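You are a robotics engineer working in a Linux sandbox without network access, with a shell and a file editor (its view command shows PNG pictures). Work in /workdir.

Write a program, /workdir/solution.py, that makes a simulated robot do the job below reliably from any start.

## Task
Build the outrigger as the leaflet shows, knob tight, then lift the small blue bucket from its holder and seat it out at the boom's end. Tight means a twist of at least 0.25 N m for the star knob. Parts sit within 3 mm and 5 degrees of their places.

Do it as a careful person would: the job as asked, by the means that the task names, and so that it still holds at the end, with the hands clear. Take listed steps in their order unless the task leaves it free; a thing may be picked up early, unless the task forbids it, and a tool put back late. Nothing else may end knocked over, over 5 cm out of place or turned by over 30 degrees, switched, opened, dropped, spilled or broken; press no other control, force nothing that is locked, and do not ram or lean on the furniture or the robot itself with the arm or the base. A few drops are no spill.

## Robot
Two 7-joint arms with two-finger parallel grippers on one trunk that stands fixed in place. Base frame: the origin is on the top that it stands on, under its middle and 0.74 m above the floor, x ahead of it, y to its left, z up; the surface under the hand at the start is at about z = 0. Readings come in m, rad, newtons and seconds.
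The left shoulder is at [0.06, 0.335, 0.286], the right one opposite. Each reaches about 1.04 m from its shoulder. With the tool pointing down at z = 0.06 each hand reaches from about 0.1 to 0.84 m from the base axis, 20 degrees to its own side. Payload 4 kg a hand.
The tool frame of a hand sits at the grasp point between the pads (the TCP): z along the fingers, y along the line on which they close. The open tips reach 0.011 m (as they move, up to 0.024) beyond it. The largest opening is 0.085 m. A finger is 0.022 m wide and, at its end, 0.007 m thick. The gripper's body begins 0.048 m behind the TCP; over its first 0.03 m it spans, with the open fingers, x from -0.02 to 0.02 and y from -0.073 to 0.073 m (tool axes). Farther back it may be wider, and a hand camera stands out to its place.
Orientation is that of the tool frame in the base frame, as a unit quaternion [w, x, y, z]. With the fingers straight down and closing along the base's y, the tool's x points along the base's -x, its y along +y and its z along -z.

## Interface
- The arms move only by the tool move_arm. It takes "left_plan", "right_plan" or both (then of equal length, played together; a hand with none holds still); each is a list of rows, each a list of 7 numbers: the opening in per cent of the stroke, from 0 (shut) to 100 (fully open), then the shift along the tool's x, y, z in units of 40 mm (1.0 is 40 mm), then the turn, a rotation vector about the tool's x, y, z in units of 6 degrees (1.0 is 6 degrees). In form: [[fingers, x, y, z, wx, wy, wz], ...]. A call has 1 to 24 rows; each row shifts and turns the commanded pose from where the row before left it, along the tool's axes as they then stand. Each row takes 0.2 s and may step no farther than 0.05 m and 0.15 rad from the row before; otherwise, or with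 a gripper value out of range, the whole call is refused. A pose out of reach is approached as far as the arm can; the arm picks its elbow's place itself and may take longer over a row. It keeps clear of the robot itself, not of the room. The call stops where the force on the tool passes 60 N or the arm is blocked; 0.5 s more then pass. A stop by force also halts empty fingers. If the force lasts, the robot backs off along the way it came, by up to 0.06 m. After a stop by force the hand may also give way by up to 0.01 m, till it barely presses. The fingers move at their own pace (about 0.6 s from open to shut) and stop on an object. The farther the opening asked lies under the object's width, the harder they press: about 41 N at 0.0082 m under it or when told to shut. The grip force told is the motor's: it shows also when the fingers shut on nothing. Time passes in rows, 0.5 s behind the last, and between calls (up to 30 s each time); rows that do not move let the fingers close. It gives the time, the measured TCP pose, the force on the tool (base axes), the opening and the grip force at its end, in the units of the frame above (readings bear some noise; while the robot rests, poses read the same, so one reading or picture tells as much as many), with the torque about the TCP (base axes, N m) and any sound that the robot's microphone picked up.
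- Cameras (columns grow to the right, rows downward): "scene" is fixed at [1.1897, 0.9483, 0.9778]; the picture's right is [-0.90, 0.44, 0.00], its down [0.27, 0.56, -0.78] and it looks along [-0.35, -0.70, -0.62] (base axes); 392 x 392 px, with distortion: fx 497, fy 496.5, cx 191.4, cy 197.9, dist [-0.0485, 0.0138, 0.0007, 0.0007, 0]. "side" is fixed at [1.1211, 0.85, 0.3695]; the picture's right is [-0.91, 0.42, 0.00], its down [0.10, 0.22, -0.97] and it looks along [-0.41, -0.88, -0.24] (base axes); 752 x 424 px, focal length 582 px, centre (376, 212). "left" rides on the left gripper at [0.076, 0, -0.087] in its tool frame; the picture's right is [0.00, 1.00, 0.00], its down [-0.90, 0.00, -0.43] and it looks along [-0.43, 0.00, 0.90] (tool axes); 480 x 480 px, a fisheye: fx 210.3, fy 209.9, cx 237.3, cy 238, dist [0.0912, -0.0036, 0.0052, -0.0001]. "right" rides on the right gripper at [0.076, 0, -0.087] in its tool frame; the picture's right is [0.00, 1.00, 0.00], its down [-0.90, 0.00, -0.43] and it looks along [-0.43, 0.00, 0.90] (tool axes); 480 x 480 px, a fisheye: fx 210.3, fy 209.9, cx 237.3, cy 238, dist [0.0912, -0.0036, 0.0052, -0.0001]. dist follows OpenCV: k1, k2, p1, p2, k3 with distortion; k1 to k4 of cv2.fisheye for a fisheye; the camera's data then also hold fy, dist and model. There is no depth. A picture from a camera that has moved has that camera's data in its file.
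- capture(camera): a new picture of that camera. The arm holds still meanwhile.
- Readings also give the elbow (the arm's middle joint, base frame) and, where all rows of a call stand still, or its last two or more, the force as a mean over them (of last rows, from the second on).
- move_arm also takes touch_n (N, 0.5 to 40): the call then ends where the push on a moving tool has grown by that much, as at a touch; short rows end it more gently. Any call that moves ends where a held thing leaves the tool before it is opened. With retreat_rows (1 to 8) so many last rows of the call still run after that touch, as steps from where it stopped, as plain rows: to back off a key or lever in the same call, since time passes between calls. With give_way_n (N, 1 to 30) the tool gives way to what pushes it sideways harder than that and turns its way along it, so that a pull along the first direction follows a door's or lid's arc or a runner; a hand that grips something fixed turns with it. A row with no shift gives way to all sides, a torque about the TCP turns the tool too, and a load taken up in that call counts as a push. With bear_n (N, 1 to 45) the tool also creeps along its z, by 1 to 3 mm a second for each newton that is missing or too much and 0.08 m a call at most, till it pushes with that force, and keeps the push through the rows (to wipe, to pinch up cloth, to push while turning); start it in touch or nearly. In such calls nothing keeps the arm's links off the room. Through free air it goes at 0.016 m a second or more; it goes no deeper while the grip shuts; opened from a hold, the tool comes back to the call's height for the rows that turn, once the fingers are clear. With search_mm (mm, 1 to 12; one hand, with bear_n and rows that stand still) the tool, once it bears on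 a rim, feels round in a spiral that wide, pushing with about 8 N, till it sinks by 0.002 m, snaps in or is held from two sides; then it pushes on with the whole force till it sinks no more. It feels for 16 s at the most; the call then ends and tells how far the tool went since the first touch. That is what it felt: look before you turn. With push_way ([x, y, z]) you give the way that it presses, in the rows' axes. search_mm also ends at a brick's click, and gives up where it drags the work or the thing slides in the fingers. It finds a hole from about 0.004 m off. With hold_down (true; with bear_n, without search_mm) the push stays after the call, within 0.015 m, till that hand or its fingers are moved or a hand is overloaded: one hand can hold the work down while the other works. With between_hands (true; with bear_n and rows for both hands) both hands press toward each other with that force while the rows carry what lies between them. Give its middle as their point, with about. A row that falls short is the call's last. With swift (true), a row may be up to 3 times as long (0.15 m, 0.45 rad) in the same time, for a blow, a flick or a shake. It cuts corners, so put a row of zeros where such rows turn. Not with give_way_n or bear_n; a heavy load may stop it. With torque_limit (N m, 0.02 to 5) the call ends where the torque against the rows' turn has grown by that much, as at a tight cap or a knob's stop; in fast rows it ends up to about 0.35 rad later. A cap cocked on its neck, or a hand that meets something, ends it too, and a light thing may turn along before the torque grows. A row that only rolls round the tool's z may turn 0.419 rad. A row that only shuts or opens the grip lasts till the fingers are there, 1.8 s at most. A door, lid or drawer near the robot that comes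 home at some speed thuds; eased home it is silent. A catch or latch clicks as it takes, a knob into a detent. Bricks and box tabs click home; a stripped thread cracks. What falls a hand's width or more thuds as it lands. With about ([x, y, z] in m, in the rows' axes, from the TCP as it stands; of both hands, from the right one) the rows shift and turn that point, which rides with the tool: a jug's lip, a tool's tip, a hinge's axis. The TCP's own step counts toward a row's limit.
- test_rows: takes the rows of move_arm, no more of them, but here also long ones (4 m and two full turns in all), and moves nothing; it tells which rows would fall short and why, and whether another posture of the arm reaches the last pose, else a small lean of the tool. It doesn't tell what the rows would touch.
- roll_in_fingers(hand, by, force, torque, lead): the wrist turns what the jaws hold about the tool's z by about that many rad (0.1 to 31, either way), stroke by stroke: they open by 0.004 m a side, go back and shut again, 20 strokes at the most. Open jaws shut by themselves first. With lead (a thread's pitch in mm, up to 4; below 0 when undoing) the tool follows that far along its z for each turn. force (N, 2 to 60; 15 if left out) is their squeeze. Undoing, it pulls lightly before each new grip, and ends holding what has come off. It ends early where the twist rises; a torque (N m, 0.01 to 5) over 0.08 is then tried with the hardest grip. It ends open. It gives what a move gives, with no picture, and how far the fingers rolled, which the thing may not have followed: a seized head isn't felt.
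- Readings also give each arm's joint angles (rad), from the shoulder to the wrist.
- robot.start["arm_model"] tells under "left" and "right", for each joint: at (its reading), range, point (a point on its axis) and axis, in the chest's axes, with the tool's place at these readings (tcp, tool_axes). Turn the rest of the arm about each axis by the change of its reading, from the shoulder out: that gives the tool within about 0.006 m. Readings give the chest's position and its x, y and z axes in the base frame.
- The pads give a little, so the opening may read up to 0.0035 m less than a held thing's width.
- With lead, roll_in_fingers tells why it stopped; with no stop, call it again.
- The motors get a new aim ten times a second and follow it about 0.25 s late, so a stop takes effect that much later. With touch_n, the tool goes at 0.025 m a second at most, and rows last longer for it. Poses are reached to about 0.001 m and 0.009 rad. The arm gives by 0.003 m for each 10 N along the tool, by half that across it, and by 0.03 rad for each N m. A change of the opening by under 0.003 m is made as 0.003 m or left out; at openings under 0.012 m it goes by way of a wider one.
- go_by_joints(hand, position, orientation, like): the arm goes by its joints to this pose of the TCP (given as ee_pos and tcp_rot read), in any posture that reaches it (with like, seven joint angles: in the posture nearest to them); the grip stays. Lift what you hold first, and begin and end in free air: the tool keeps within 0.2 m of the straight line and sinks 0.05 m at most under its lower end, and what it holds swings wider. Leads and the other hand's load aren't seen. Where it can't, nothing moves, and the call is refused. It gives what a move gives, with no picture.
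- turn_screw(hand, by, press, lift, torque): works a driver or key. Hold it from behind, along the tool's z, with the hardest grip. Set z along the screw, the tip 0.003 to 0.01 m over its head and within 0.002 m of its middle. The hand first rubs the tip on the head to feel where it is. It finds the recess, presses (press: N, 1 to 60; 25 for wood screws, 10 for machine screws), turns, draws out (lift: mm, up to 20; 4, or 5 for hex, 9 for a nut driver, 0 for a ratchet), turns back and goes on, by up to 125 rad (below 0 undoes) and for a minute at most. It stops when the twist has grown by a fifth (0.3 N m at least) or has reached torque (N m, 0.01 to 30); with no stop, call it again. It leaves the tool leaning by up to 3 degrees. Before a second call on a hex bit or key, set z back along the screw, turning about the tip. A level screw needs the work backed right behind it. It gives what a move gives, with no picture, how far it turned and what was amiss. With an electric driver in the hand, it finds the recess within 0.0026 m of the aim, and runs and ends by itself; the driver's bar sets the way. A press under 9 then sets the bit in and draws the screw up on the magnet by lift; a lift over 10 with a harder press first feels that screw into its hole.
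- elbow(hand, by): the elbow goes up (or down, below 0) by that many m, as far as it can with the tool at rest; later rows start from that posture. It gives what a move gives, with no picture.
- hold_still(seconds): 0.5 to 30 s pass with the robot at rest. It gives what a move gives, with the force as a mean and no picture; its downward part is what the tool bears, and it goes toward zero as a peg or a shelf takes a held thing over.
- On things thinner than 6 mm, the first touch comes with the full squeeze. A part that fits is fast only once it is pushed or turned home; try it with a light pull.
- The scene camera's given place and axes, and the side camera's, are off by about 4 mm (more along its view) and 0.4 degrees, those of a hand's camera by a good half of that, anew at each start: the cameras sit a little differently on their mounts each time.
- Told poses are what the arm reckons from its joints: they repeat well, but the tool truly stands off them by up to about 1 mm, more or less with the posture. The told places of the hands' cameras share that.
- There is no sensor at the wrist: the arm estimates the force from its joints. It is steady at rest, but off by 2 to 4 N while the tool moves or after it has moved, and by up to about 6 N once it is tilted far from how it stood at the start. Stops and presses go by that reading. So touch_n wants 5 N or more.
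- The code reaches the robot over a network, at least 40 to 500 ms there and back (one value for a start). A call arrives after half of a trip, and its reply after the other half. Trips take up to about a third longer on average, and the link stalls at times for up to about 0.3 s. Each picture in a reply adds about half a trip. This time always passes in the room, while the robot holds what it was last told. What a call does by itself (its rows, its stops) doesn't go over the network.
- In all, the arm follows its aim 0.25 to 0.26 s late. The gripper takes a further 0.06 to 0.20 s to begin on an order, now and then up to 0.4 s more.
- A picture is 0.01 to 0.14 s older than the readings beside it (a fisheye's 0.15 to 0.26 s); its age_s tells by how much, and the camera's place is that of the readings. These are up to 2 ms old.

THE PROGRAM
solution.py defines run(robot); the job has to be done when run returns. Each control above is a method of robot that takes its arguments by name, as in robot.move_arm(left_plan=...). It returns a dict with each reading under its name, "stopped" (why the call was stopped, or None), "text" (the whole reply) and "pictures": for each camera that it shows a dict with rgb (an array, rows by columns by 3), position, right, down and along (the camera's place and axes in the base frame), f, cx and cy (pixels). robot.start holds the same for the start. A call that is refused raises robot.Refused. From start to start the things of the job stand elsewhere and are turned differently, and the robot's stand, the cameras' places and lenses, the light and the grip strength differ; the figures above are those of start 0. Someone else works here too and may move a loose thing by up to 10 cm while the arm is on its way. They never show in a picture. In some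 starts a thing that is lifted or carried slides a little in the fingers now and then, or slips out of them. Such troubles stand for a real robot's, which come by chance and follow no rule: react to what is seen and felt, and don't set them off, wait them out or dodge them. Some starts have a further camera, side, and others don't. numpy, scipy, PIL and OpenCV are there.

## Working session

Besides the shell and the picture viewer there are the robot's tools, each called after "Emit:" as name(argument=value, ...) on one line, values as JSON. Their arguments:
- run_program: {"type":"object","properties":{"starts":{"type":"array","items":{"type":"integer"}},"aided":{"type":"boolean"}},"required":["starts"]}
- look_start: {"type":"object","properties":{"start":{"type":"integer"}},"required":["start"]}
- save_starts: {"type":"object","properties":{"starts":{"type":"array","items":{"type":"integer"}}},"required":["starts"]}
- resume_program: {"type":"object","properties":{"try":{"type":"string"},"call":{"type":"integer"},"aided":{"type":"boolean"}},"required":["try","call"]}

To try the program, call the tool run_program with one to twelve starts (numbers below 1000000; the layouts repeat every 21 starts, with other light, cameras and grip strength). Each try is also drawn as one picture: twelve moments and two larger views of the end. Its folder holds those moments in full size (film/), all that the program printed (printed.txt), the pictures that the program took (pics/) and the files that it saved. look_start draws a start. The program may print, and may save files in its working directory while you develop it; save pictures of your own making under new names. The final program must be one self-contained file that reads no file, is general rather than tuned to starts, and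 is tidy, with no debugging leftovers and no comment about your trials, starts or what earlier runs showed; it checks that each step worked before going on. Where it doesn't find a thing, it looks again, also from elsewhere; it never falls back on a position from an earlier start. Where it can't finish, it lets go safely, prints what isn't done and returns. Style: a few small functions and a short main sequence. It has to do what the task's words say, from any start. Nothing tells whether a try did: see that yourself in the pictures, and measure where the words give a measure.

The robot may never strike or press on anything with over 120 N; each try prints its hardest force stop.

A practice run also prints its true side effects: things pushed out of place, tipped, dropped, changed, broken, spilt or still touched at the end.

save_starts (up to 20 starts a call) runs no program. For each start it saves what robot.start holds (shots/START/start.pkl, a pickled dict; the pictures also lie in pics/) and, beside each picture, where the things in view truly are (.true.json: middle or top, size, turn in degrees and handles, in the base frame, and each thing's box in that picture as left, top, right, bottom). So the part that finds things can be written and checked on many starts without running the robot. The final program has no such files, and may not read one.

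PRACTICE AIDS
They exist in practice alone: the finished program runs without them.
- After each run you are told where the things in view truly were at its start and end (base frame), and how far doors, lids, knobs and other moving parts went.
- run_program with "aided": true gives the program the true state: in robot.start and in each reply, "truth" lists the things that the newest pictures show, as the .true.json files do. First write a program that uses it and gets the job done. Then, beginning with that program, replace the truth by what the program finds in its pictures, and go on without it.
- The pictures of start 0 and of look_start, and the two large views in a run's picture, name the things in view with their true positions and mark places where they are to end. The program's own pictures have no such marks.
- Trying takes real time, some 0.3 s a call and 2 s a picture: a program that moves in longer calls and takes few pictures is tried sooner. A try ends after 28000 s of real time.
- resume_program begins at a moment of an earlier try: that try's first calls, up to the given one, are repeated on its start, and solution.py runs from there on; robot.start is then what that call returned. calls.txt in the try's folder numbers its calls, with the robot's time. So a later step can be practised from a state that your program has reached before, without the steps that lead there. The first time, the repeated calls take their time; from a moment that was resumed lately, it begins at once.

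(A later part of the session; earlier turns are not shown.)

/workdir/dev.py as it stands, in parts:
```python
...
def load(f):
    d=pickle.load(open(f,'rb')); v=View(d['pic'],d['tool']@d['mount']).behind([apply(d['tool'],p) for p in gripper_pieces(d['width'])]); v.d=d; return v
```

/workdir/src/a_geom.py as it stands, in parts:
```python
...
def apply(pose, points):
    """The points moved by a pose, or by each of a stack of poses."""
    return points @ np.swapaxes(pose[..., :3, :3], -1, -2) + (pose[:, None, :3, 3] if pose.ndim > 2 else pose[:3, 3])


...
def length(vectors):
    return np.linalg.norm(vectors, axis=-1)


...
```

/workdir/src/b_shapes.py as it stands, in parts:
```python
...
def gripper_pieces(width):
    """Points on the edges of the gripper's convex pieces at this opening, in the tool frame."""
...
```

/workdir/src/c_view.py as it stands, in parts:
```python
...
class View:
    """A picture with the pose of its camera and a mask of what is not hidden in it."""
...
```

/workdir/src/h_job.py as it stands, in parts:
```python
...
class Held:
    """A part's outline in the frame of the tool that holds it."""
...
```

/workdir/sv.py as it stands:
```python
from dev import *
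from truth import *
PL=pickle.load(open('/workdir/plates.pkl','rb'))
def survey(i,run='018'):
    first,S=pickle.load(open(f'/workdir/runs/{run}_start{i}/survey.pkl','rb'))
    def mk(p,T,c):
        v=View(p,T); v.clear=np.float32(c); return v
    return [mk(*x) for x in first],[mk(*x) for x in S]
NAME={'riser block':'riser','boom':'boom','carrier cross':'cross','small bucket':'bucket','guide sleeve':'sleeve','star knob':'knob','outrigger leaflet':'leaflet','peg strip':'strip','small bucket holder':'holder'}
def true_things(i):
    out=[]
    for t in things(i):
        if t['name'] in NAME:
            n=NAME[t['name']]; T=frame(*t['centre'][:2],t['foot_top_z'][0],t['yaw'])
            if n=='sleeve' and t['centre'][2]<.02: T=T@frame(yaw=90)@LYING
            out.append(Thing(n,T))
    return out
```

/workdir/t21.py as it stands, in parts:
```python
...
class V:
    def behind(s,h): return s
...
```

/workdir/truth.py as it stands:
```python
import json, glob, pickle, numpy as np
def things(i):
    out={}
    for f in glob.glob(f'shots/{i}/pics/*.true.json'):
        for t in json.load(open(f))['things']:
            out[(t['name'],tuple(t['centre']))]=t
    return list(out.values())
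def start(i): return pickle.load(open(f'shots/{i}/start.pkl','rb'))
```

```bash
cd /workdir && for s in 15 17; do echo == $s; awk '/plan_step riser/{f=1} f{print} /fit_part TROUBLE/{if(n++==0){c=NR}} c&&NR>c+6{exit}' runs/029_start$s/log.txt | cut -c1-230; done; echo; grep -B6 -A3 "set_aside TROUBLE" runs/029_start16/log.txt | cut -c1-230; python3 -c "
import cv2,numpy as np
a=cv2.imread('runs/029_start15/film.png')[600:1000]; b=cv2.imread('runs/029_start17/film.png')[600:1000]
cv2.imwrite('v/a.png',np.vstack([a,b]))"
```

```text
== 15
plan_step riser left cost 0.2 pick [-45.56   0.69   0.03 -46.1    0.     0.  ] place [-60.87   0.56   0.04  60.86  -0.     0.  ] [0.6s]
  #27 t92 move_arm {'right_plan': 17} p[ 591.4 -471.9  381.1] F[1.3 3.  0.1] w85.1  
  #28 t96 move_arm {'left_plan': 18} p[ 544.6 -162.5   79.7] F[ 1.3 -0.7 -0.2] w54.3  
refit[2] riser share 0.85 moved [-0.3  0.1 -0.   0.   0.  -0.2] at [212.8  -7.7   0.1   0.    0.   88.1] ERR [-0.4 -0.5 -0. ]
  #30 t98 move_arm {'left_plan': 7} p[ 543.6 -164.    55.1] F[ 0.7 -1.6 -0.5] w54.3  
  #31 t101 move_arm {'left_plan': 7, 'touch_n': 10} p[ 543.2 -164.    30.2] F[ 1.4 -1.4 -0.4] w54.3  
  #32 t102 move_arm {'left_plan': 4} p[ 543.2 -164.    30.3] F[ 0.5 -0.4  1.4] w36.1  
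  #33 t104 move_arm {'left_plan': 7} p[ 543.5 -164.1   50. ] F[ 1.8  0.5 -3.4] w36.1  
hold[3] riser moved [ 1.   0.4 -1.3  1.  -0.2  0.1] w 36.1 ERR [-0.6 -0.2 -1.4]
  #35 t109 move_arm {'left_plan': 15} p[ 437.9 -171.6  140.9] F[ 0.9  0.4 -0.2] w0.0 q[ 1.   0.9  0.1  1.  -0.1  1.3 -0. ] stopped in row 15 (left hand): the held thing left the tool 
fit_part TROUBLE the held thing left the tool
  #36 t110 move_arm {'left_plan': 4} p[ 437.9 -171.7  140.9] F[ 0.6  0.1 -0.9] w54.3  
  #37 t112 move_arm {'left_plan': 7} p[ 437.5 -171.4  166. ] F[ 0.8 -0.3 -1.3] w54.3  
  #38 t115 move_arm {'left_plan': 8} p[ 437.9 -171.2  196.3] F[ 2.6 -0.3 -1.6] w54.3  
  #39 t117 move_arm {'left_plan': 6} p[ 437.7 -171.2  199.3] F[ 2.2 -0.7 -1.7] w54.3  
  #40 t119 move_arm {'left_plan': 10} p[296.6 -94.5 202.2] F[ 0.4 -1.5 -1.2] w54.3  
refit[4] riser share 0.13 moved [ 3.3  0.2 -0.  -0.  -0.   0. ] at [ 3.3  0.2 12.  -0.  -0.   0. ] ERR [-95.   78.4 -20.2]
  #42 t124 move_arm {'right_plan': 13} p[ 353.1 -794.8  380.4] F[-0.1  1.   0.4] w85.1  
== 17
plan_step riser right cost 0.1 pick [ 5.4   0.64  0.03 74.48  0.   -0.  ] place [11.38  0.56  0.04 78.53  0.   -0.  ] [0.4s]
  #15 t43 move_arm {'right_plan': 23} p[ 698.2 -268.    80.8] F[ 2.1  1.2 -1. ] w54.1  
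refit[1] riser share 0.92 moved [ 0.4  0.1 -0.   0.  -0.  -0.2] at [-48.9 -93.    0.2   0.   -0.  -10.2] ERR [-0.3 -0.2  0. ]
  #17 t45 move_arm {'right_plan': 7} p[ 697.7 -269.7   55. ] F[ 3.3  1.7 -0.6] w54.1  
  #18 t47 move_arm {'right_plan': 7, 'touch_n': 10} p[ 698.2 -269.4   30.3] F[ 2.2  1.5 -0.5] w54.1  
  #19 t49 move_arm {'right_plan': 4} p[ 698.3 -269.4   30.3] F[ 2.   1.1 -0.4] w36.0  
  #20 t51 move_arm {'right_plan': 7} p[ 698.1 -269.6   50.5] F[ 2.8  1.4 -1.8] w36.0  
hold[2] riser moved [-0.2  0.  -0.8  0.   0.  -0. ] w 36.0 ERR [-0.8 -0.  -0.4]
  #22 t54 move_arm {'right_plan': 14} p[ 605.  -220.3  135.1] F[1.8 2.7 0.6] w0.0 q[-0.2  0.9 -0.7  1.3  0.6  1.2  1. ] stopped in row 13 (right hand): the held thing left the tool 
fit_part TROUBLE the held thing left the tool
  #23 t56 move_arm {'right_plan': 4} p[ 604.7 -220.3  134.8] F[1.9 1.9 1.5] w54.1  
  #24 t58 move_arm {'right_plan': 7} p[ 605.5 -220.   160.2] F[ 1.9  2.6 -1.2] w54.1  
  #25 t60 move_arm {'right_plan': 8} p[ 605.  -220.5  190.4] F[ 1.   2.7 -3.5] w54.1  
  #26 t62 move_arm {'right_plan': 6} p[ 605.3 -220.3  199.5] F[ 2.7  1.5 -1.6] w54.1  
  #27 t66 move_arm {'right_plan': 18} p[ 536.2 -233.8  202.2] F[ 1.9  2.5 -1.4] w54.1  
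refit[3] riser share 0.32 moved [-2.5 -0.9 -0.   0.   0.   1. ] at [-2.5 -0.9 12.   0.   0.   1. ] ERR [ -3.8  -3.1 -46.1]
  #29 t70 move_arm {'right_plan': 15} p[ 615.8 -427.9  319.6] F[ 2.9  2.7 -1.2] w54.1  

  #65 t195 move_arm {'right_plan': 4} p[310.1  96.2  26.8] F[-1.1  0.3  0.9] w24.1  
  #66 t198 move_arm {'right_plan': 7} p[309.5  96.2  46.9] F[ 0.6  0.7 -1.9] w24.1  
hold[11] cross moved [ 0.   0.3 -0.5 -0.   0.2  0.4] w 24.1 ERR [ 0.3  0.3 -0.6]
  #68 t202 move_arm {'left_plan': 17} p[ 65.6 806.2 366. ] F[ 0.4  0.5 -0.6] w54.4  
  #69 t207 move_arm {'left_plan': 16} p[-328.5  719.5  380. ] F[ 0.8 -0.1 -0.7] w54.4  
  #70 t208 move_arm {'right_plan': 14} p[309.7  95.5  95.7] F[-0.6  0.3 -1.2] w0.0 q[ 1.1  0.7  0.1  1.6 -0.1  0.8 -0. ] stopped in row 4 (right hand): the held thing left the tool 
set_aside TROUBLE the held thing left the tool
fit_part TROUBLE the held thing left the tool
  #71 t210 move_arm {'right_plan': 4} p[309.8  95.5  95.6] F[-0.4  0.7 -1.1] w42.2  
  #72 t212 move_arm {'right_plan': 7} p[309.9  95.6 120.5] F[ 0.6  0.8 -1.3] w42.2  
```

View /workdir/v/a.png

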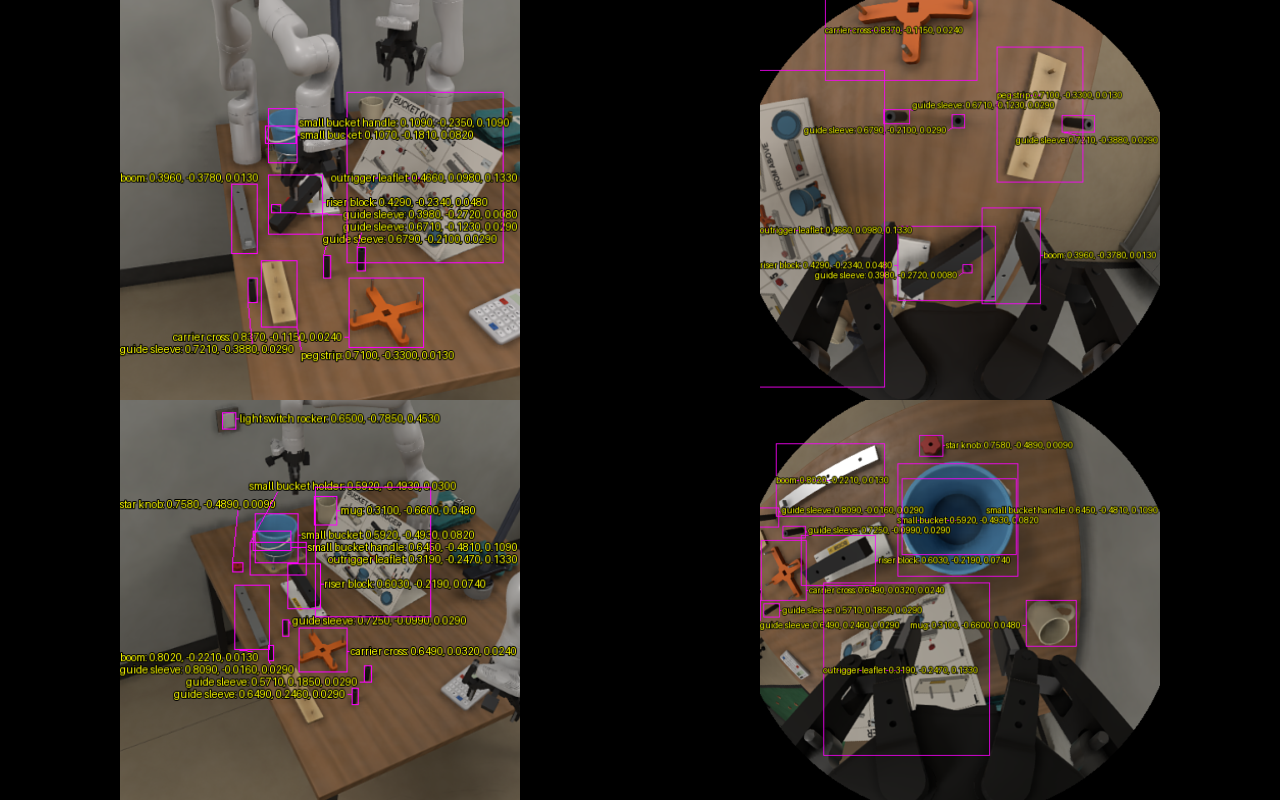

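```bash
cd /workdir && for d in $(ls -d runs/02[0-9]_start*); do awk -v d=$d '/^hold\[/{h=$2} /left the tool/&&/^  #/{print d, h, $1, $2, $0 ~ /p\[/ ? substr($0, index($0,"p["), 24) : "", substr($0,index($0,"stopped in"),18)}' $d/log.txt 2>/dev/null; done; echo; grep -hE "^hold" runs/02[6-9]_start*/log.txt | awk '{s=$0; gsub(/[\[\]]/," ",s); n=split(s,a," +"); m=0; for(i=5;i<=7;i++){v=a[i]<0?-a[i]:a[i]; if(v>m)m=v}; if(m>2.5) print}' | cut -c1-140; grep -E "TROUBLE|search" runs/029_start18/log.txt | cut -c1-250
```

```text
runs/025_start1 cross #101 t432 p[291.6 122.4  97.6] F[1 stopped in row 4 (
runs/025_start1 sleeve #161 t573 p[414.  -89.9 141.6] F[1 stopped in row 4 (
runs/025_start8 sleeve #136 t516 p[ 672.5 -473.3  135.3]  stopped in row 7 (
runs/026_start6 knob #55 t125 p[ 735.1 -385.5  210.5]  stopped in row 15 
runs/028_start14 knob #59 t146 p[ 619.4 -101.3  141.1]  stopped in row 13 
runs/029_start15 riser #35 t109 p[ 437.9 -171.6  140.9]  stopped in row 15 
runs/029_start16 cross #70 t208 p[309.7  95.5  95.7] F[- stopped in row 4 (
runs/029_start17 riser #22 t54 p[ 605.  -220.3  135.1]  stopped in row 13 

hold[46] bucket moved [ 0.7  3.9 -3.   0.9  0.1  0.2] w 9.7 ERR [ 0.1 -0.1 -0.1]
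hold[16] knob moved [-0.9 -5.6 -7.4 -9.8  1.7  0. ] w 39.1 ERR [-3.4  2.  -7.3]
hold[17] knob moved [ 0.2  0.7  4.2  0.1 -0.   0. ] w 39.1 ERR [-0.5 -0.9 -3.4]
hold[46] bucket moved [ 1.   3.9 -1.9  1.1 -0.1  0.2] w 9.9 ERR [ 0.5 -0.8 -0.3]
hold[47] bucket moved [ 1.1  3.2 -2.8  1.1  0.6  0.1] w 9.1 ERR [ 0.7  0.6 -0.1]
hold[7] boom moved [ 2.8  0.2  2.6  0.2  0.1 -0. ] w 34.0 ERR [ 3.4 -0.6  2.3]
hold[10] boom moved [-4.4 -0.1  2.7 -0.1  7.9 -0.3] w 34.0 ERR [ 1.4 -0.2  1.7]
hold[46] bucket moved [ 0.4  3.6 -2.3  0.9  0.2  0.1] w 10.1 ERR [ 0.3  0.1 -1.2]
hold[23] sleeve moved [-2.3 -2.9 -9.1  4.2 -3.5 -0. ] w 15.5 ERR [-6.8  0.6 -9.3]
hold[28] cross moved [-0.6 -0.1 -3.5 -0.2  3.7 -0.1] w 24.1 ERR [-0.2  0.1 -0.8]
hold[46] bucket moved [ 1.3  3.  -2.7  0.8 -0.8 -0.5] w 8.8 ERR [-0.4  0.  -0.4]
hold[47] bucket moved [-0.4  3.5 -3.3  1.  -0.8 -1.7] w 9.6 ERR [ 0.8  0.3 -1.3]
hold[46] bucket moved [-5.  -6.8 -5.  -3.   0.  -0.6] w 11.2 ERR [-0.5 -0.2 -0.8]
hold[36] sleeve moved [ 0.   0.   2.7  0.  -0.  -0. ] w 15.0 ERR [-0.1 -0.1  0.6]
hold[45] bucket moved [ 1.   2.5 -3.4  0.5 -0.8 -0.6] w 8.8 ERR [ 0.  -0.1 -0.7]
hold[50] bucket moved [ 1.   2.7 -2.2  0.6 -0.4  0.2] w 8.6 ERR [-0.1 -0.4 -0.8]
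hold[48] bucket moved [ 3.  -0.6 -3.3 -1.2 -1.2 -1.3] w 9.2 ERR [-0.5 -0.4 -1.8]
hold[49] bucket moved [  9.7 -11.2   3.3  -5.   -3.9  -0.3] w 8.9 ERR [ 0.5  0.2 -0.6]
hold[48] bucket moved [-3.3 -4.1 -3.7 -1.7 -0.3  0.1] w 11.2 ERR [-0.6  0.3 -0.6]
hold[27] knob moved [-1.7  0.6 -4.2  1.3  4.8  0. ] w 38.8 ERR [ 2.  -0.  -4.5]
hold[57] bucket moved [ 0.6  2.7 -3.4  0.6 -1.  -1.2] w 8.8 ERR [ 0.2  0.  -1.2]
hold[16] boom moved [ 7.6  1.8  3.4  1.5 -4.   1.2] w 34.0 ERR [7.2 1.8 7.1]
hold[18] boom moved [-9.3 -2.4 -3.5 -5.2 12.1 -2. ] w 34.0 ERR [ 0.3 -0.5 -0.4]
hold[20] boom moved [ 5.7  0.1 -2.9  0.2 11.4 -0.9] w 34.0 ERR [ 8.3  0.1 -1.6]
hold[59] bucket moved [-0.4  3.1 -3.   1.2 -0.7 -1.2] w 8.8 ERR [ 0.9  0.2 -0.4]
  #77 t182 move_arm {'right_plan': 4, 'bear_n': 8, 'search_mm': 4, 'push_way': [0.32, 0.15, 0.94]} p[ 598.6 -166.9   88.5] F[-0.5  0.1  2.2] w34.0  ['the right tool went since the first touch: [-0.0042, 0.0019, -0.0012]']
  #79 t200 move_arm {'right_plan': 4, 'bear_n': 8, 'search_mm': 4, 'push_way': [0.32, 0.15, 0.94]} p[ 602.  -161.3   83. ] F[ 1.9 -1.   3.2] w34.0  ['the right tool went since the first touch: [0.0031, 0.005, -0.005]']
  #81 t218 move_arm {'right_plan': 4, 'bear_n': 8, 'search_mm': 4, 'push_way': [0.32, 0.15, 0.94]} p[ 603.3 -160.1   82. ] F[3.4 1.6 1.5] w34.0  ['the right tool went since the first touch: [0.0014, 0.0013, -0.0008]']
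  #87 t245 move_arm {'right_plan': 4, 'bear_n': 8, 'search_mm': 4, 'push_way': [0.5, 0.05, 0.86]} p[ 604.  -166.7   80.2] F[3.  0.5 1.5] w34.0  ['the right tool went since the first touch: [0.0001, 0.0003, -0.0053]']
  #89 t263 move_arm {'right_plan': 4, 'bear_n': 8, 'search_mm': 4, 'push_way': [0.55, 0.03, 0.84]} p[ 604.4 -166.8   79.9] F[0.2 6.  3.1] w34.0  ['the right tool went since the first touch: [0.0006, -0.0001, -0.0003]']
  #91 t281 move_arm {'right_plan': 4, 'bear_n': 8, 'search_mm': 4, 'push_way': [0.55, 0.02, 0.84]} p[ 603.9 -166.6   79.2] F[5.3 1.5 1.4] w34.0  ['the right tool went since the first touch: [-0.0003, 0.0003, -0.0003]']
  #97 t307 move_arm {'right_plan': 4, 'bear_n': 8, 'search_mm': 4, 'push_way': [0.66, 0.06, 0.75]} p[ 606.4 -174.3   86.1] F[ 3.  -0.9  4. ] w34.0  ['the right tool went since the first touch: [0.0015, 0.0037, -0.0014]']
  #99 t324 move_arm {'right_plan': 4, 'bear_n': 8, 'search_mm': 4, 'push_way': [0.64, 0.07, 0.77]} p[ 603.8 -168.    79.2] F[ 1.3  0.  -1.7] w34.0 stopped in row 4 (right hand): it sank and bears again, or is held from two sides ['the right tool went
  #101 t333 move_arm {'right_plan': 4, 'bear_n': 8, 'search_mm': 4, 'push_way': [0.6, 0.06, 0.8]} p[ 604.1 -167.6   78.9] F[ 1.6  0.1 -3.9] w34.0 stopped in row 4 (right hand): it sank and bears again, or is held from two sides ['the right tool went 
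fit_part TROUBLE the boom did not go onto its seat
```

```bash
cd /workdir && awk '/plan_step boom/{f=1} f{print} /=== boom DONE/{exit}' runs/029_start18/log.txt | cut -c1-210 | grep -v "^  #.*move_arm {'[a-z_]*': [0-9]*} p" | head -60; grep -A12 "^settle\|hold.*boom" runs/029_start13/log.txt | cut -c1-170 | sed -n '4,30p'
```

```text
plan_step boom right cost 6.8 pick [  7.9    0.72   0.03 -94.62  14.81   9.31] place [ 10.28   0.5    0.07 -97.93  14.81   9.31] [0.2s]
refit[14] boom share 1.00 moved [ 0.7 -0.4 -0.   0.  -0.  -0. ] at [  80.6 -214.8    0.2    0.    -0.     0.9] ERR [ 1.3  0.2 -0.5]
  #68 t147 move_arm {'right_plan': 7, 'touch_n': 10} p[ 817.9 -149.7   29.8] F[ 0.7 -1.5  0.1] w51.5  
hold[15] boom moved [-0.2 -1.6 -1.3 -1.9  7.2 -0.5] w 34.5 ERR [ 0.8 -0.2 -0.4]
  #73 t160 elbow {'hand': 'right', 'by': 0.25} p[ 601.9 -164.1  133.5] F[ 0.9 -1.  -3.9] w34.0 q[ 0.4  0.7  0.4  1.6 -0.8  0.9 -1.1]  ['right hand out of reach, approached as far as the arm can: row 1']
hold[16] boom moved [ 7.6  1.8  3.4  1.5 -4.   1.2] w 34.0 ERR [7.2 1.8 7.1]
refit[17] plate share 0.04 moved [ 0.   2.6  0.  -0.  -0.   0.3] at [ 0.   2.6  0.  -0.  -0.   0.3]
  #75 t163 move_arm {'right_plan': 7, 'touch_n': 12} p[ 602.3 -169.3  113.5] F[ 1.6 -1.3 -4.3] w34.0  
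  #76 t165 move_arm {'right_plan': 9, 'touch_n': 8} p[ 602.7 -168.5   89.3] F[ 0.3  1.7 -1. ] w34.0 stopped in row 5 (right hand): TOUCH 
  #77 t182 move_arm {'right_plan': 4, 'bear_n': 8, 'search_mm': 4, 'push_way': [0.32, 0.15, 0.94]} p[ 598.6 -166.9   88.5] F[-0.5  0.1  2.2] w34.0  ['the right tool went since the first touch: [-0.0042, 0.0019,
  #78 t183 move_arm {'right_plan': 7, 'touch_n': 8} p[ 598.1 -166.2   87.8] F[ 0.   1.2 -1.5] w34.0 stopped in row 3 (right hand): TOUCH 
  #79 t200 move_arm {'right_plan': 4, 'bear_n': 8, 'search_mm': 4, 'push_way': [0.32, 0.15, 0.94]} p[ 602.  -161.3   83. ] F[ 1.9 -1.   3.2] w34.0  ['the right tool went since the first touch: [0.0031, 0.005, -
  #80 t201 move_arm {'right_plan': 6, 'touch_n': 8} p[ 601.8 -161.3   82.7] F[ 3.4 -0.1 -1.3] w34.0 stopped in row 3 (right hand): TOUCH 
  #81 t218 move_arm {'right_plan': 4, 'bear_n': 8, 'search_mm': 4, 'push_way': [0.32, 0.15, 0.94]} p[ 603.3 -160.1   82. ] F[3.4 1.6 1.5] w34.0  ['the right tool went since the first touch: [0.0014, 0.0013, -0.
  #82 t219 move_arm {'right_plan': 6, 'touch_n': 8} p[ 603.3 -160.8   82. ] F[ 2.7 -0.5 -2. ] w34.0 stopped in row 3 (right hand): TOUCH 
hold[18] boom moved [-9.3 -2.4 -3.5 -5.2 12.1 -2. ] w 34.0 ERR [ 0.3 -0.5 -0.4]
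refit[19] plate share 0.97 moved [-1.   0.1 -0.  -0.   0.  -0.1] at [-1.   0.1 -0.  -0.   0.  -0.1]
  #85 t225 move_arm {'right_plan': 12, 'touch_n': 12} p[ 603.4 -167.8  114.3] F[ 1.2 -1.  -3.1] w34.0  
  #86 t228 move_arm {'right_plan': 9, 'touch_n': 8} p[ 603.1 -167.9   86.3] F[ 2.3 -0.3 -4.5] w34.0 stopped in row 5 (right hand): TOUCH 
  #87 t245 move_arm {'right_plan': 4, 'bear_n': 8, 'search_mm': 4, 'push_way': [0.5, 0.05, 0.86]} p[ 604.  -166.7   80.2] F[3.  0.5 1.5] w34.0  ['the right tool went since the first touch: [0.0001, 0.0003, -0.0
  #88 t246 move_arm {'right_plan': 6, 'touch_n': 8} p[ 603.8 -166.7   80.1] F[ 1.  -0.7 -1.5] w34.0 stopped in row 3 (right hand): TOUCH 
  #89 t263 move_arm {'right_plan': 4, 'bear_n': 8, 'search_mm': 4, 'push_way': [0.55, 0.03, 0.84]} p[ 604.4 -166.8   79.9] F[0.2 6.  3.1] w34.0  ['the right tool went since the first touch: [0.0006, -0.0001, -0
  #90 t264 move_arm {'right_plan': 6, 'touch_n': 8} p[ 604.1 -166.9   79.7] F[ 1.2 -0.2 -3. ] w34.0 stopped in row 3 (right hand): TOUCH 
  #91 t281 move_arm {'right_plan': 4, 'bear_n': 8, 'search_mm': 4, 'push_way': [0.55, 0.02, 0.84]} p[ 603.9 -166.6   79.2] F[5.3 1.5 1.4] w34.0  ['the right tool went since the first touch: [-0.0003, 0.0003, -0
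  #92 t282 move_arm {'right_plan': 6, 'touch_n': 8} p[ 603.9 -166.9   79. ] F[ 3.9 -0.2 -2.8] w34.0 stopped in row 3 (right hand): TOUCH 
hold[20] boom moved [ 5.7  0.1 -2.9  0.2 11.4 -0.9] w 34.0 ERR [ 8.3  0.1 -1.6]
refit[21] plate share 0.00 moved [ 0.  0.  0.  0. -0.  0.] at [ 0.  0.  0.  0. -0.  0.]
  #95 t288 move_arm {'right_plan': 9, 'touch_n': 12} p[ 604.  -178.2  111.1] F[ 1.5 -1.5 -4.4] w34.0  
  #96 t290 move_arm {'right_plan': 8, 'touch_n': 8} p[ 604.7 -177.9   88.3] F[ 1.8 -1.6 -1.5] w34.0 stopped in row 4 (right hand): TOUCH 
  #97 t307 move_arm {'right_plan': 4, 'bear_n': 8, 'search_mm': 4, 'push_way': [0.66, 0.06, 0.75]} p[ 606.4 -174.3   86.1] F[ 3.  -0.9  4. ] w34.0  ['the right tool went since the first touch: [0.0015, 0.0037, 
  #98 t308 move_arm {'right_plan': 7, 'touch_n': 8} p[ 605.8 -174.1   85. ] F[ 1.3 -0.6 -2.1] w34.0 stopped in row 3 (right hand): TOUCH 
  #99 t324 move_arm {'right_plan': 4, 'bear_n': 8, 'search_mm': 4, 'push_way': [0.64, 0.07, 0.77]} p[ 603.8 -168.    79.2] F[ 1.3  0.  -1.7] w34.0 stopped in row 4 (right hand): it sank and bears again, or is h
  #100 t325 move_arm {'right_plan': 6, 'touch_n': 8} p[ 603.7 -167.9   79.2] F[ 1.2 -0.9 -1.5] w34.0 stopped in row 3 (right hand): TOUCH 
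  #101 t333 move_arm {'right_plan': 4, 'bear_n': 8, 'search_mm': 4, 'push_way': [0.6, 0.06, 0.8]} p[ 604.1 -167.6   78.9] F[ 1.6  0.1 -3.9] w34.0 stopped in row 4 (right hand): it sank and bears again, or is he
  #102 t334 move_arm {'right_plan': 6, 'touch_n': 8} p[ 604.1 -167.5   78.9] F[ 0.7 -0.8 -4.3] w34.0 stopped in row 4 (right hand): TOUCH 
fit_part TROUBLE the boom did not go onto its seat
  #105 t343 move_arm {'right_plan': 9, 'touch_n': 8} p[ 809.6 -167.2   56.7] F[ 1.9 -1.7 -5. ] w34.0  ['right hand out of reach, approached as far as the arm can: row 5 (row 5: joint 4 at its end (1 is at the s
  #106 t345 move_arm {'right_plan': 8, 'touch_n': 8} p[ 809.4 -167.2   26.9] F[ 2.3 -2.3 -1.2] w34.0 stopped in row 7 (right hand): TOUCH ['the right upper arm leant on something, up to 13 N']
refit[22] boom share 0.50 moved [-3.4  1.3  0.  -0.   0.   0.5] at [66.6  1.3 44.  -0.   0.   0.5] ERR [ -5.8 206.2  43.3]
survey 5 views; plate [ 604.94 -219.15   -0.22   -0.      0.     89.95]; plate* [0, 0, 0, 0]; riser* [1, 0, 12, 0]; leaflet [81, 175, 0, -8]; bucket [-266, 48, 14, 12]; holder [-266, 48, 0, 12]; strip [381, -17
plan_step boom right cost 5.8 pick [  6.     0.72   0.03  86.69 -19.85  -7.44] place [  8.17   0.51   0.07  84.32 -19.84  -7.44] [0.2s]
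refit[23] boom share 1.00 moved [ 0.5 -0.4 -0.   0.   0.   0. ] at [  72.7 -205.     0.2    0.    -0.     0.2] ERR [ 0.4  0.  -0.5]
  #130 t395 move_arm {'right_plan': 7, 'touch_n': 10} p[ 808.1 -148.6   29.6] F[ 1.1  0.7 -1.2] w52.5  
hold[24] boom moved [ 0.  -1.   0.4 -0.9 -0.   0.2] w 34.5 ERR [ 0.3  0.2 -0.4]
hold[25] boom moved [-0.   0.1  0.1  0.3  0.   0. ] w 34.5 ERR [ 0.1  0.4 -0.8]
refit[26] plate share 1.00 moved [-0.1  0.  -0.  -0.   0.  -0.1] at [-0.1  0.  -0.  -0.   0.  -0.1]
  #136 t407 move_arm {'right_plan': 7, 'touch_n': 12} p[ 602.6 -151.7  113.1] F[ 0.9 -0.2 -3.9] w34.5  
  #137 t410 move_arm {'right_plan': 8, 'touch_n': 8} p[ 602.5 -151.1   73.4] F[ 1.1 -1.  -1.3] w34.5  
  #143 t426 elbow {'hand': 'right', 'by': 0.25} p[ 604.1 -216.3  122.6] F[ 0.1  0.3 -0.9] w52.0 q[ 0.4  0.8  0.4  1.4 -0.3  1.1 -1.5]  ['right hand out of reach, approached as far as the arm can: row 1']
  #145 t430 move_arm {'right_plan': 7, 'touch_n': 10} p[ 605.2 -215.8   72.4] F[ 1.4 -0.5 -0.4] w52.0  
  #147 t433 move_arm {'right_plan': 6, 'touch_n': 10} p[ 605.4 -215.9   72.5] F[0.6 0.4 6.5] w34.0  
settle right [15.5s]
refit[27] boom share 0.96 moved [ 0.8 -0.1 -0.  -0.  -0.   0. ] at [70.6 -0.2 44.  -0.  -0.  -0.1] ERR [ 0.5 -0.2 -0.7]
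fit_part === boom DONE [70.6 -0.2 44.  -0.  -0.  -0.1] [38.3s]
  #16 t50 move_arm {'right_plan': 15} p[615.  -59.6  80.7] F[ 0.5 -0.8  0.9] w54.3  
  #17 t52 elbow {'hand': 'right', 'by': 0.25} p[615.1 -59.5  80.9] F[ 0.4 -1.3 -0.3] w54.3 q[ 0.3  1.  -0.3  1.1  0.3  1.1  1.8]  ['right hand out of reach, approached as
refit[1] riser share 0.82 moved [-0.3 -0.1 -0.  -0.  -0.   0. ] at [145.4 -28.3   0.1   0.   -0.   49.9] ERR [-0.1 -0.2 -0.1]
  #19 t55 move_arm {'right_plan': 7} p[615.2 -59.   54.9] F[ 1.5 -2.6  1.6] w54.0  
  #20 t58 move_arm {'right_plan': 7, 'touch_n': 10} p[615.1 -59.2  29.6] F[ 1.2 -2.3  0.5] w54.0  
  #21 t59 move_arm {'right_plan': 4} p[615.1 -59.2  29.7] F[ 0.4 -1.9  2.7] w36.1  
  #22 t62 move_arm {'right_plan': 7} p[615.3 -58.9  49.7] F[ 0.8 -0.9 -2. ] w36.1  
hold[2] riser moved [-0.3  0.4  0.1  0.5  0.3 -0. ] w 36.1 ERR [-0.4 -0.3 -0.5]
  #24 t67 move_arm {'right_plan': 21} p[ 605.5 -195.5  134.2] F[ 0.8 -1.8 -1.9] w36.1  
hold[3] riser moved [-0.2 -0.5 -0.3 -0.8  0.1 -0. ] w 36.1 ERR [-0.8 -0.8 -0.4]
--
hold[7] boom moved [ 0.1 -1.6 -0.9 -1.8  2.7 -0.2] w 34.4 ERR [-0.2 -0.7 -0.7]
  #40 t106 move_arm {'right_plan': 18} p[ 602.7 -162.3  134.4] F[ 0.4 -0.9 -3.9] w34.4  
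hold[8] boom moved [-0.   0.   0.   0.1  0.2 -0. ] w 34.4 ERR [ 0.1 -0.5  0.1]
refit[9] plate share 1.00 moved [-0.5  0.6 -0.  -0.   0.  -0.1] at [-0.5  0.6 -0.  -0.   0.  -0.1]
  #42 t109 move_arm {'right_plan': 7, 'touch_n': 12} p[ 602.9 -163.6  115.8] F[ 0.4 -0.2 -3.1] w34.4  
  #43 t111 move_arm {'right_plan': 9, 'touch_n': 8} p[ 602.6 -162.1   87.7] F[ 0.5 -0.4 -1.7] w33.9 stopped in row 5 (right hand): TOUCH 
  #44 t122 move_arm {'right_plan': 4, 'bear_n': 8, 'search_mm': 4, 'push_way': [0.31, 0.13, 0.94]} p[ 603.3 -162.    83.6] F[ 0.7 -1.7 -1.3] w33.9 stopped in row 4 (right
  #45 t124 move_arm {'right_plan': 6, 'touch_n': 8} p[ 603.2 -161.5   83.4] F[ 0.9 -2.1 -1.4] w33.9 stopped in row 3 (right hand): TOUCH 
  #46 t130 move_arm {'right_plan': 4, 'bear_n': 8, 'search_mm': 4, 'push_way': [0.33, 0.11, 0.94]} p[ 601.6 -162.4   83.6] F[ 0.1 -2.8  0. ] w33.9 stopped in row 4 (right
  #47 t132 move_arm {'right_plan': 6, 'touch_n': 8} p[ 601.6 -162.    83.5] F[-0.5 -1.8 -0.1] w33.9 stopped in row 3 (right hand): TOUCH 
  #48 t149 move_arm {'right_plan': 4, 'bear_n': 8, 'search_mm': 4, 'push_way': [0.33, 0.13, 0.93]} p[ 603.7 -161.3   82.9] F[-1.2 -0.1  2.2] w33.9  ['the right tool went 
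  #49 t150 move_arm {'right_plan': 6, 'touch_n': 8} p[ 603.5 -161.8   83.2] F[-0.4 -1.6  0.1] w33.9 stopped in row 3 (right hand): TOUCH 
  #50 t153 move_arm {'right_plan': 9} p[ 603.7 -162.5  128.7] F[ 0.  -2.  -2.2] w33.9  
hold[10] boom moved [-2.5 -0.9 -2.3 -3.8 14.  -0.9] w 33.9 ERR [-0.1 -0.4 -0. ]
refit[11] plate share 1.00 moved [-0.2 -0.1 -0.  -0.   0.   0. ] at [-0.2 -0.1 -0.  -0.   0.   0. ]
  #52 t157 move_arm {'right_plan': 11, 'touch_n': 12} p[ 604.1 -169.2  114.9] F[ 0.5 -1.6 -2.2] w33.9  
```

```bash
cd /workdir && sed -n '/#70 /,/#75 /p;/#102 /,/#110 /p' runs/029_start18/log.txt | cut -c1-330; python3 -c "
import cv2,numpy as np
d='runs/029_start18/'
ims=[cv2.resize(cv2.imread(d+f),(640,640),interpolation=cv2.INTER_AREA) for f in ['fit15_hold_boom.jpg','fit16_hold_boom.jpg','fit17_plate.jpg','fit20_hold_boom.jpg']]
cv2.imwrite('v/a.png',np.vstack([np.hstack(ims[:2]),np.hstack(ims[2:])]))"
```

```text
  #70 t153 move_arm {'right_plan': 7} p[ 817.8 -149.6   50.8] F[ 0.2 -0.9 -3.2] w34.5  
hold[15] boom moved [-0.2 -1.6 -1.3 -1.9  7.2 -0.5] w 34.5 ERR [ 0.8 -0.2 -0.4]
  #72 t158 move_arm {'right_plan': 20} p[ 601.8 -164.1  133.2] F[ 2.6 -1.1 -3.7] w34.0  
  #73 t160 elbow {'hand': 'right', 'by': 0.25} p[ 601.9 -164.1  133.5] F[ 0.9 -1.  -3.9] w34.0 q[ 0.4  0.7  0.4  1.6 -0.8  0.9 -1.1]  ['right hand out of reach, approached as far as the arm can: row 1']
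hold[16] boom moved [ 7.6  1.8  3.4  1.5 -4.   1.2] w 34.0 ERR [7.2 1.8 7.1]
refit[17] plate share 0.04 moved [ 0.   2.6  0.  -0.  -0.   0.3] at [ 0.   2.6  0.  -0.  -0.   0.3]
  #75 t163 move_arm {'right_plan': 7, 'touch_n': 12} p[ 602.3 -169.3  113.5] F[ 1.6 -1.3 -4.3] w34.0  
  #102 t334 move_arm {'right_plan': 6, 'touch_n': 8} p[ 604.1 -167.5   78.9] F[ 0.7 -0.8 -4.3] w34.0 stopped in row 4 (right hand): TOUCH 
  #103 t336 move_arm {'right_plan': 9} p[ 603.8 -167.1  128.2] F[ 1.8 -0.8 -3.6] w34.0  
fit_part TROUBLE the boom did not go onto its seat
  #104 t340 move_arm {'right_plan': 16} p[ 792.4 -166.2   86.2] F[ 2.7 -1.4 -3.2] w34.0  
  #105 t343 move_arm {'right_plan': 9, 'touch_n': 8} p[ 809.6 -167.2   56.7] F[ 1.9 -1.7 -5. ] w34.0  ['right hand out of reach, approached as far as the arm can: row 5 (row 5: joint 4 at its end (1 is at the shoulder); short by 0.009 m and 0.0 rad)']
  #106 t345 move_arm {'right_plan': 8, 'touch_n': 8} p[ 809.4 -167.2   26.9] F[ 2.3 -2.3 -1.2] w34.0 stopped in row 7 (right hand): TOUCH ['the right upper arm leant on something, up to 13 N']
  #107 t347 move_arm {'right_plan': 4} p[ 809.4 -167.2   26.7] F[ 2.3 -2.4  0. ] w52.7  
  #108 t349 move_arm {'right_plan': 7} p[ 809.5 -167.5   51.9] F[ 1.8 -1.2 -1.1] w52.7  
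  #109 t351 move_arm {'right_plan': 8} p[ 796.1 -166.3   82.2] F[ 1.2 -0.4 -0.8] w52.7  
  #110 t354 move_arm {'right_plan': 14} p[ 781.3 -165.7  199.7] F[ 1.  -1.5 -1.6] w52.7  
```

View /workdir/v/a.png

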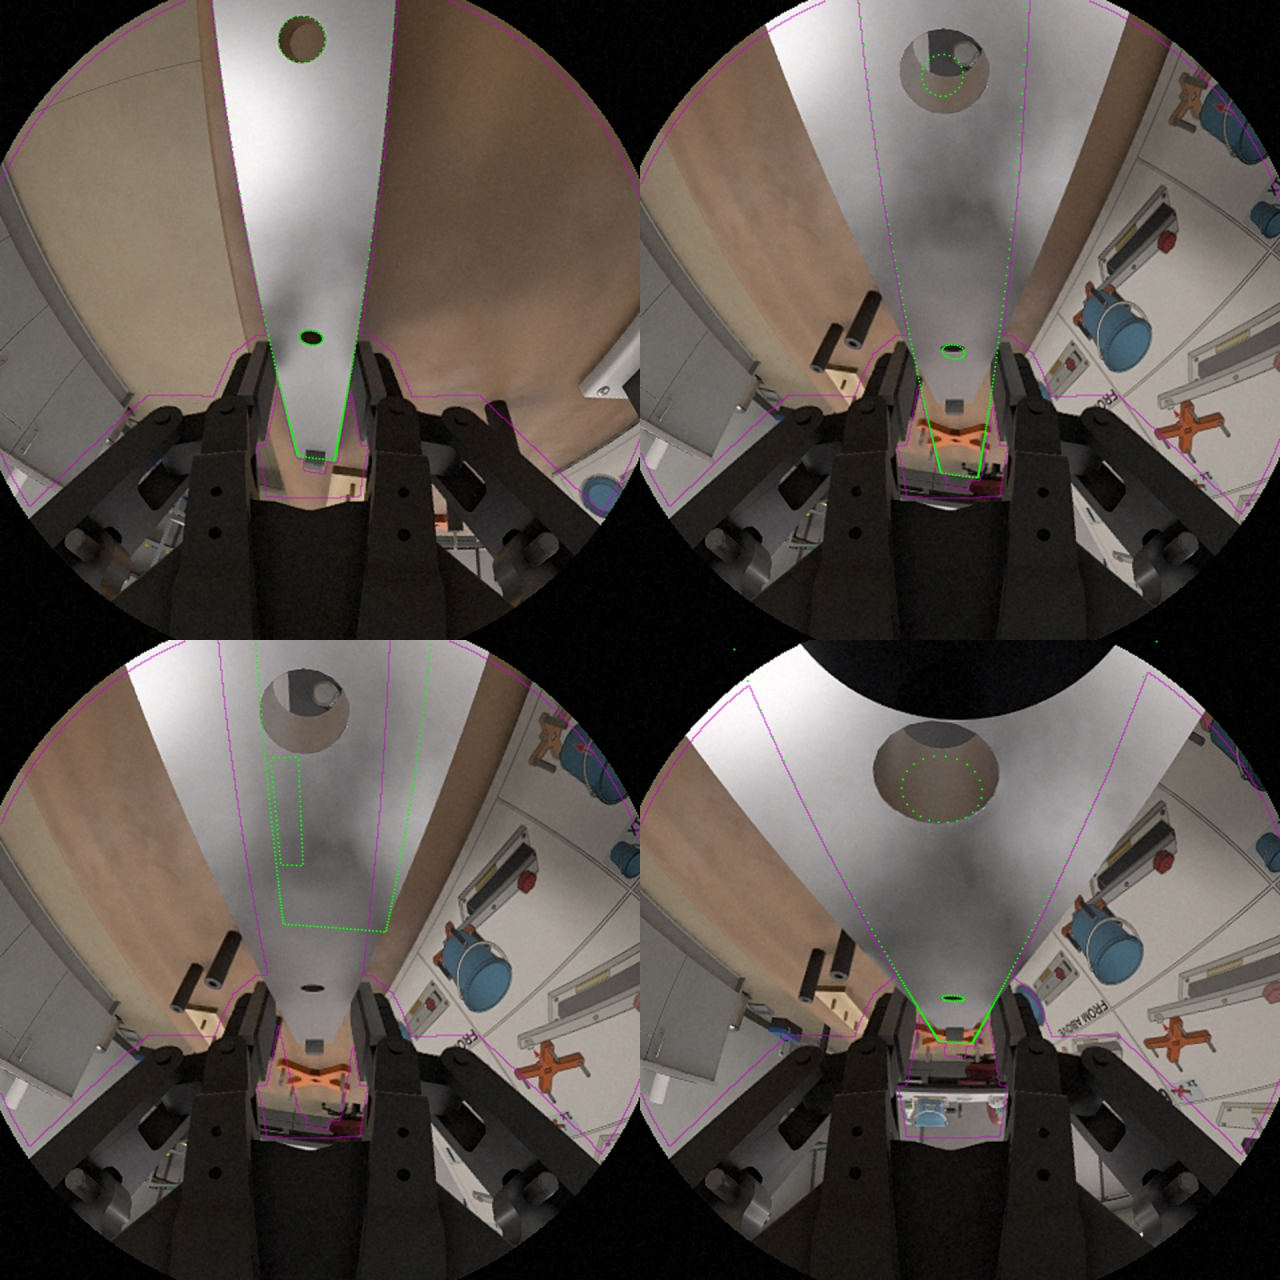

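```bash
cd /workdir && cat > t41.py <<'EOF'
from sv import *
import re
class A: pass
def load_holds(pat):
    for f in sorted(glob.glob(pat)):
        pic,pose,tool,w,name,before,held=pickle.load(open(f,'rb')); k=int(re.search(r'hold(\d+)',f).group(1))
        line=[l for l in open(os.path.dirname(f)+'/log.txt') if l.startswith(f'hold[{k}]')][0]
        m=re.search(r'ERR \[(.*)\]',line); err=np.array(m.group(1).split(),float) if m else np.zeros(3)
        yield f,View(pic,pose).behind([apply(tool,p) for p in gripper_pieces(w)]),tool,w,name,before,held,err
if __name__=='__main__':
  S=collections.defaultdict(list)
  for f,v,tool,w,name,before,held,err in load_holds('runs/02[89]*/hold*.pkl'):
    s=fit([v],Held(SHAPES[name],held),tool,[1e-5]*6,reaches=(1.5,))[1]
    S[name].append(s)
    if s<.62 or length(err)>3: print(f,name,round(s,2),err)
  for n in S: print(n,len(S[n]),np.percentile(S[n],[0,10,50,90]))
EOF
python3 t41.py
```

```text
runs/028_start10/hold23.pkl sleeve 0.76 [-6.8  0.6 -9.3]
runs/029_start16/hold27.pkl knob 0.67 [ 2.  -0.  -4.5]
runs/029_start16/hold28.pkl knob 0.65 [ 1.3 -0.2 -4.9]
runs/029_start18/hold16.pkl boom 0.36 [7.2 1.8 7.1]
runs/029_start18/hold20.pkl boom 0.38 [ 8.3  0.1 -1.6]
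riser 22 [0.84 0.86 0.92 0.99]
boom 25 [0.36 0.86 0.97 1.  ]
knob 22 [0.64 0.65 0.83 0.95]
sleeve 102 [0.73 0.87 0.98 1.  ]
cross 25 [0.82 0.87 0.88 0.9 ]
bucket 18 [0.71 0.73 0.8  0.89]
```

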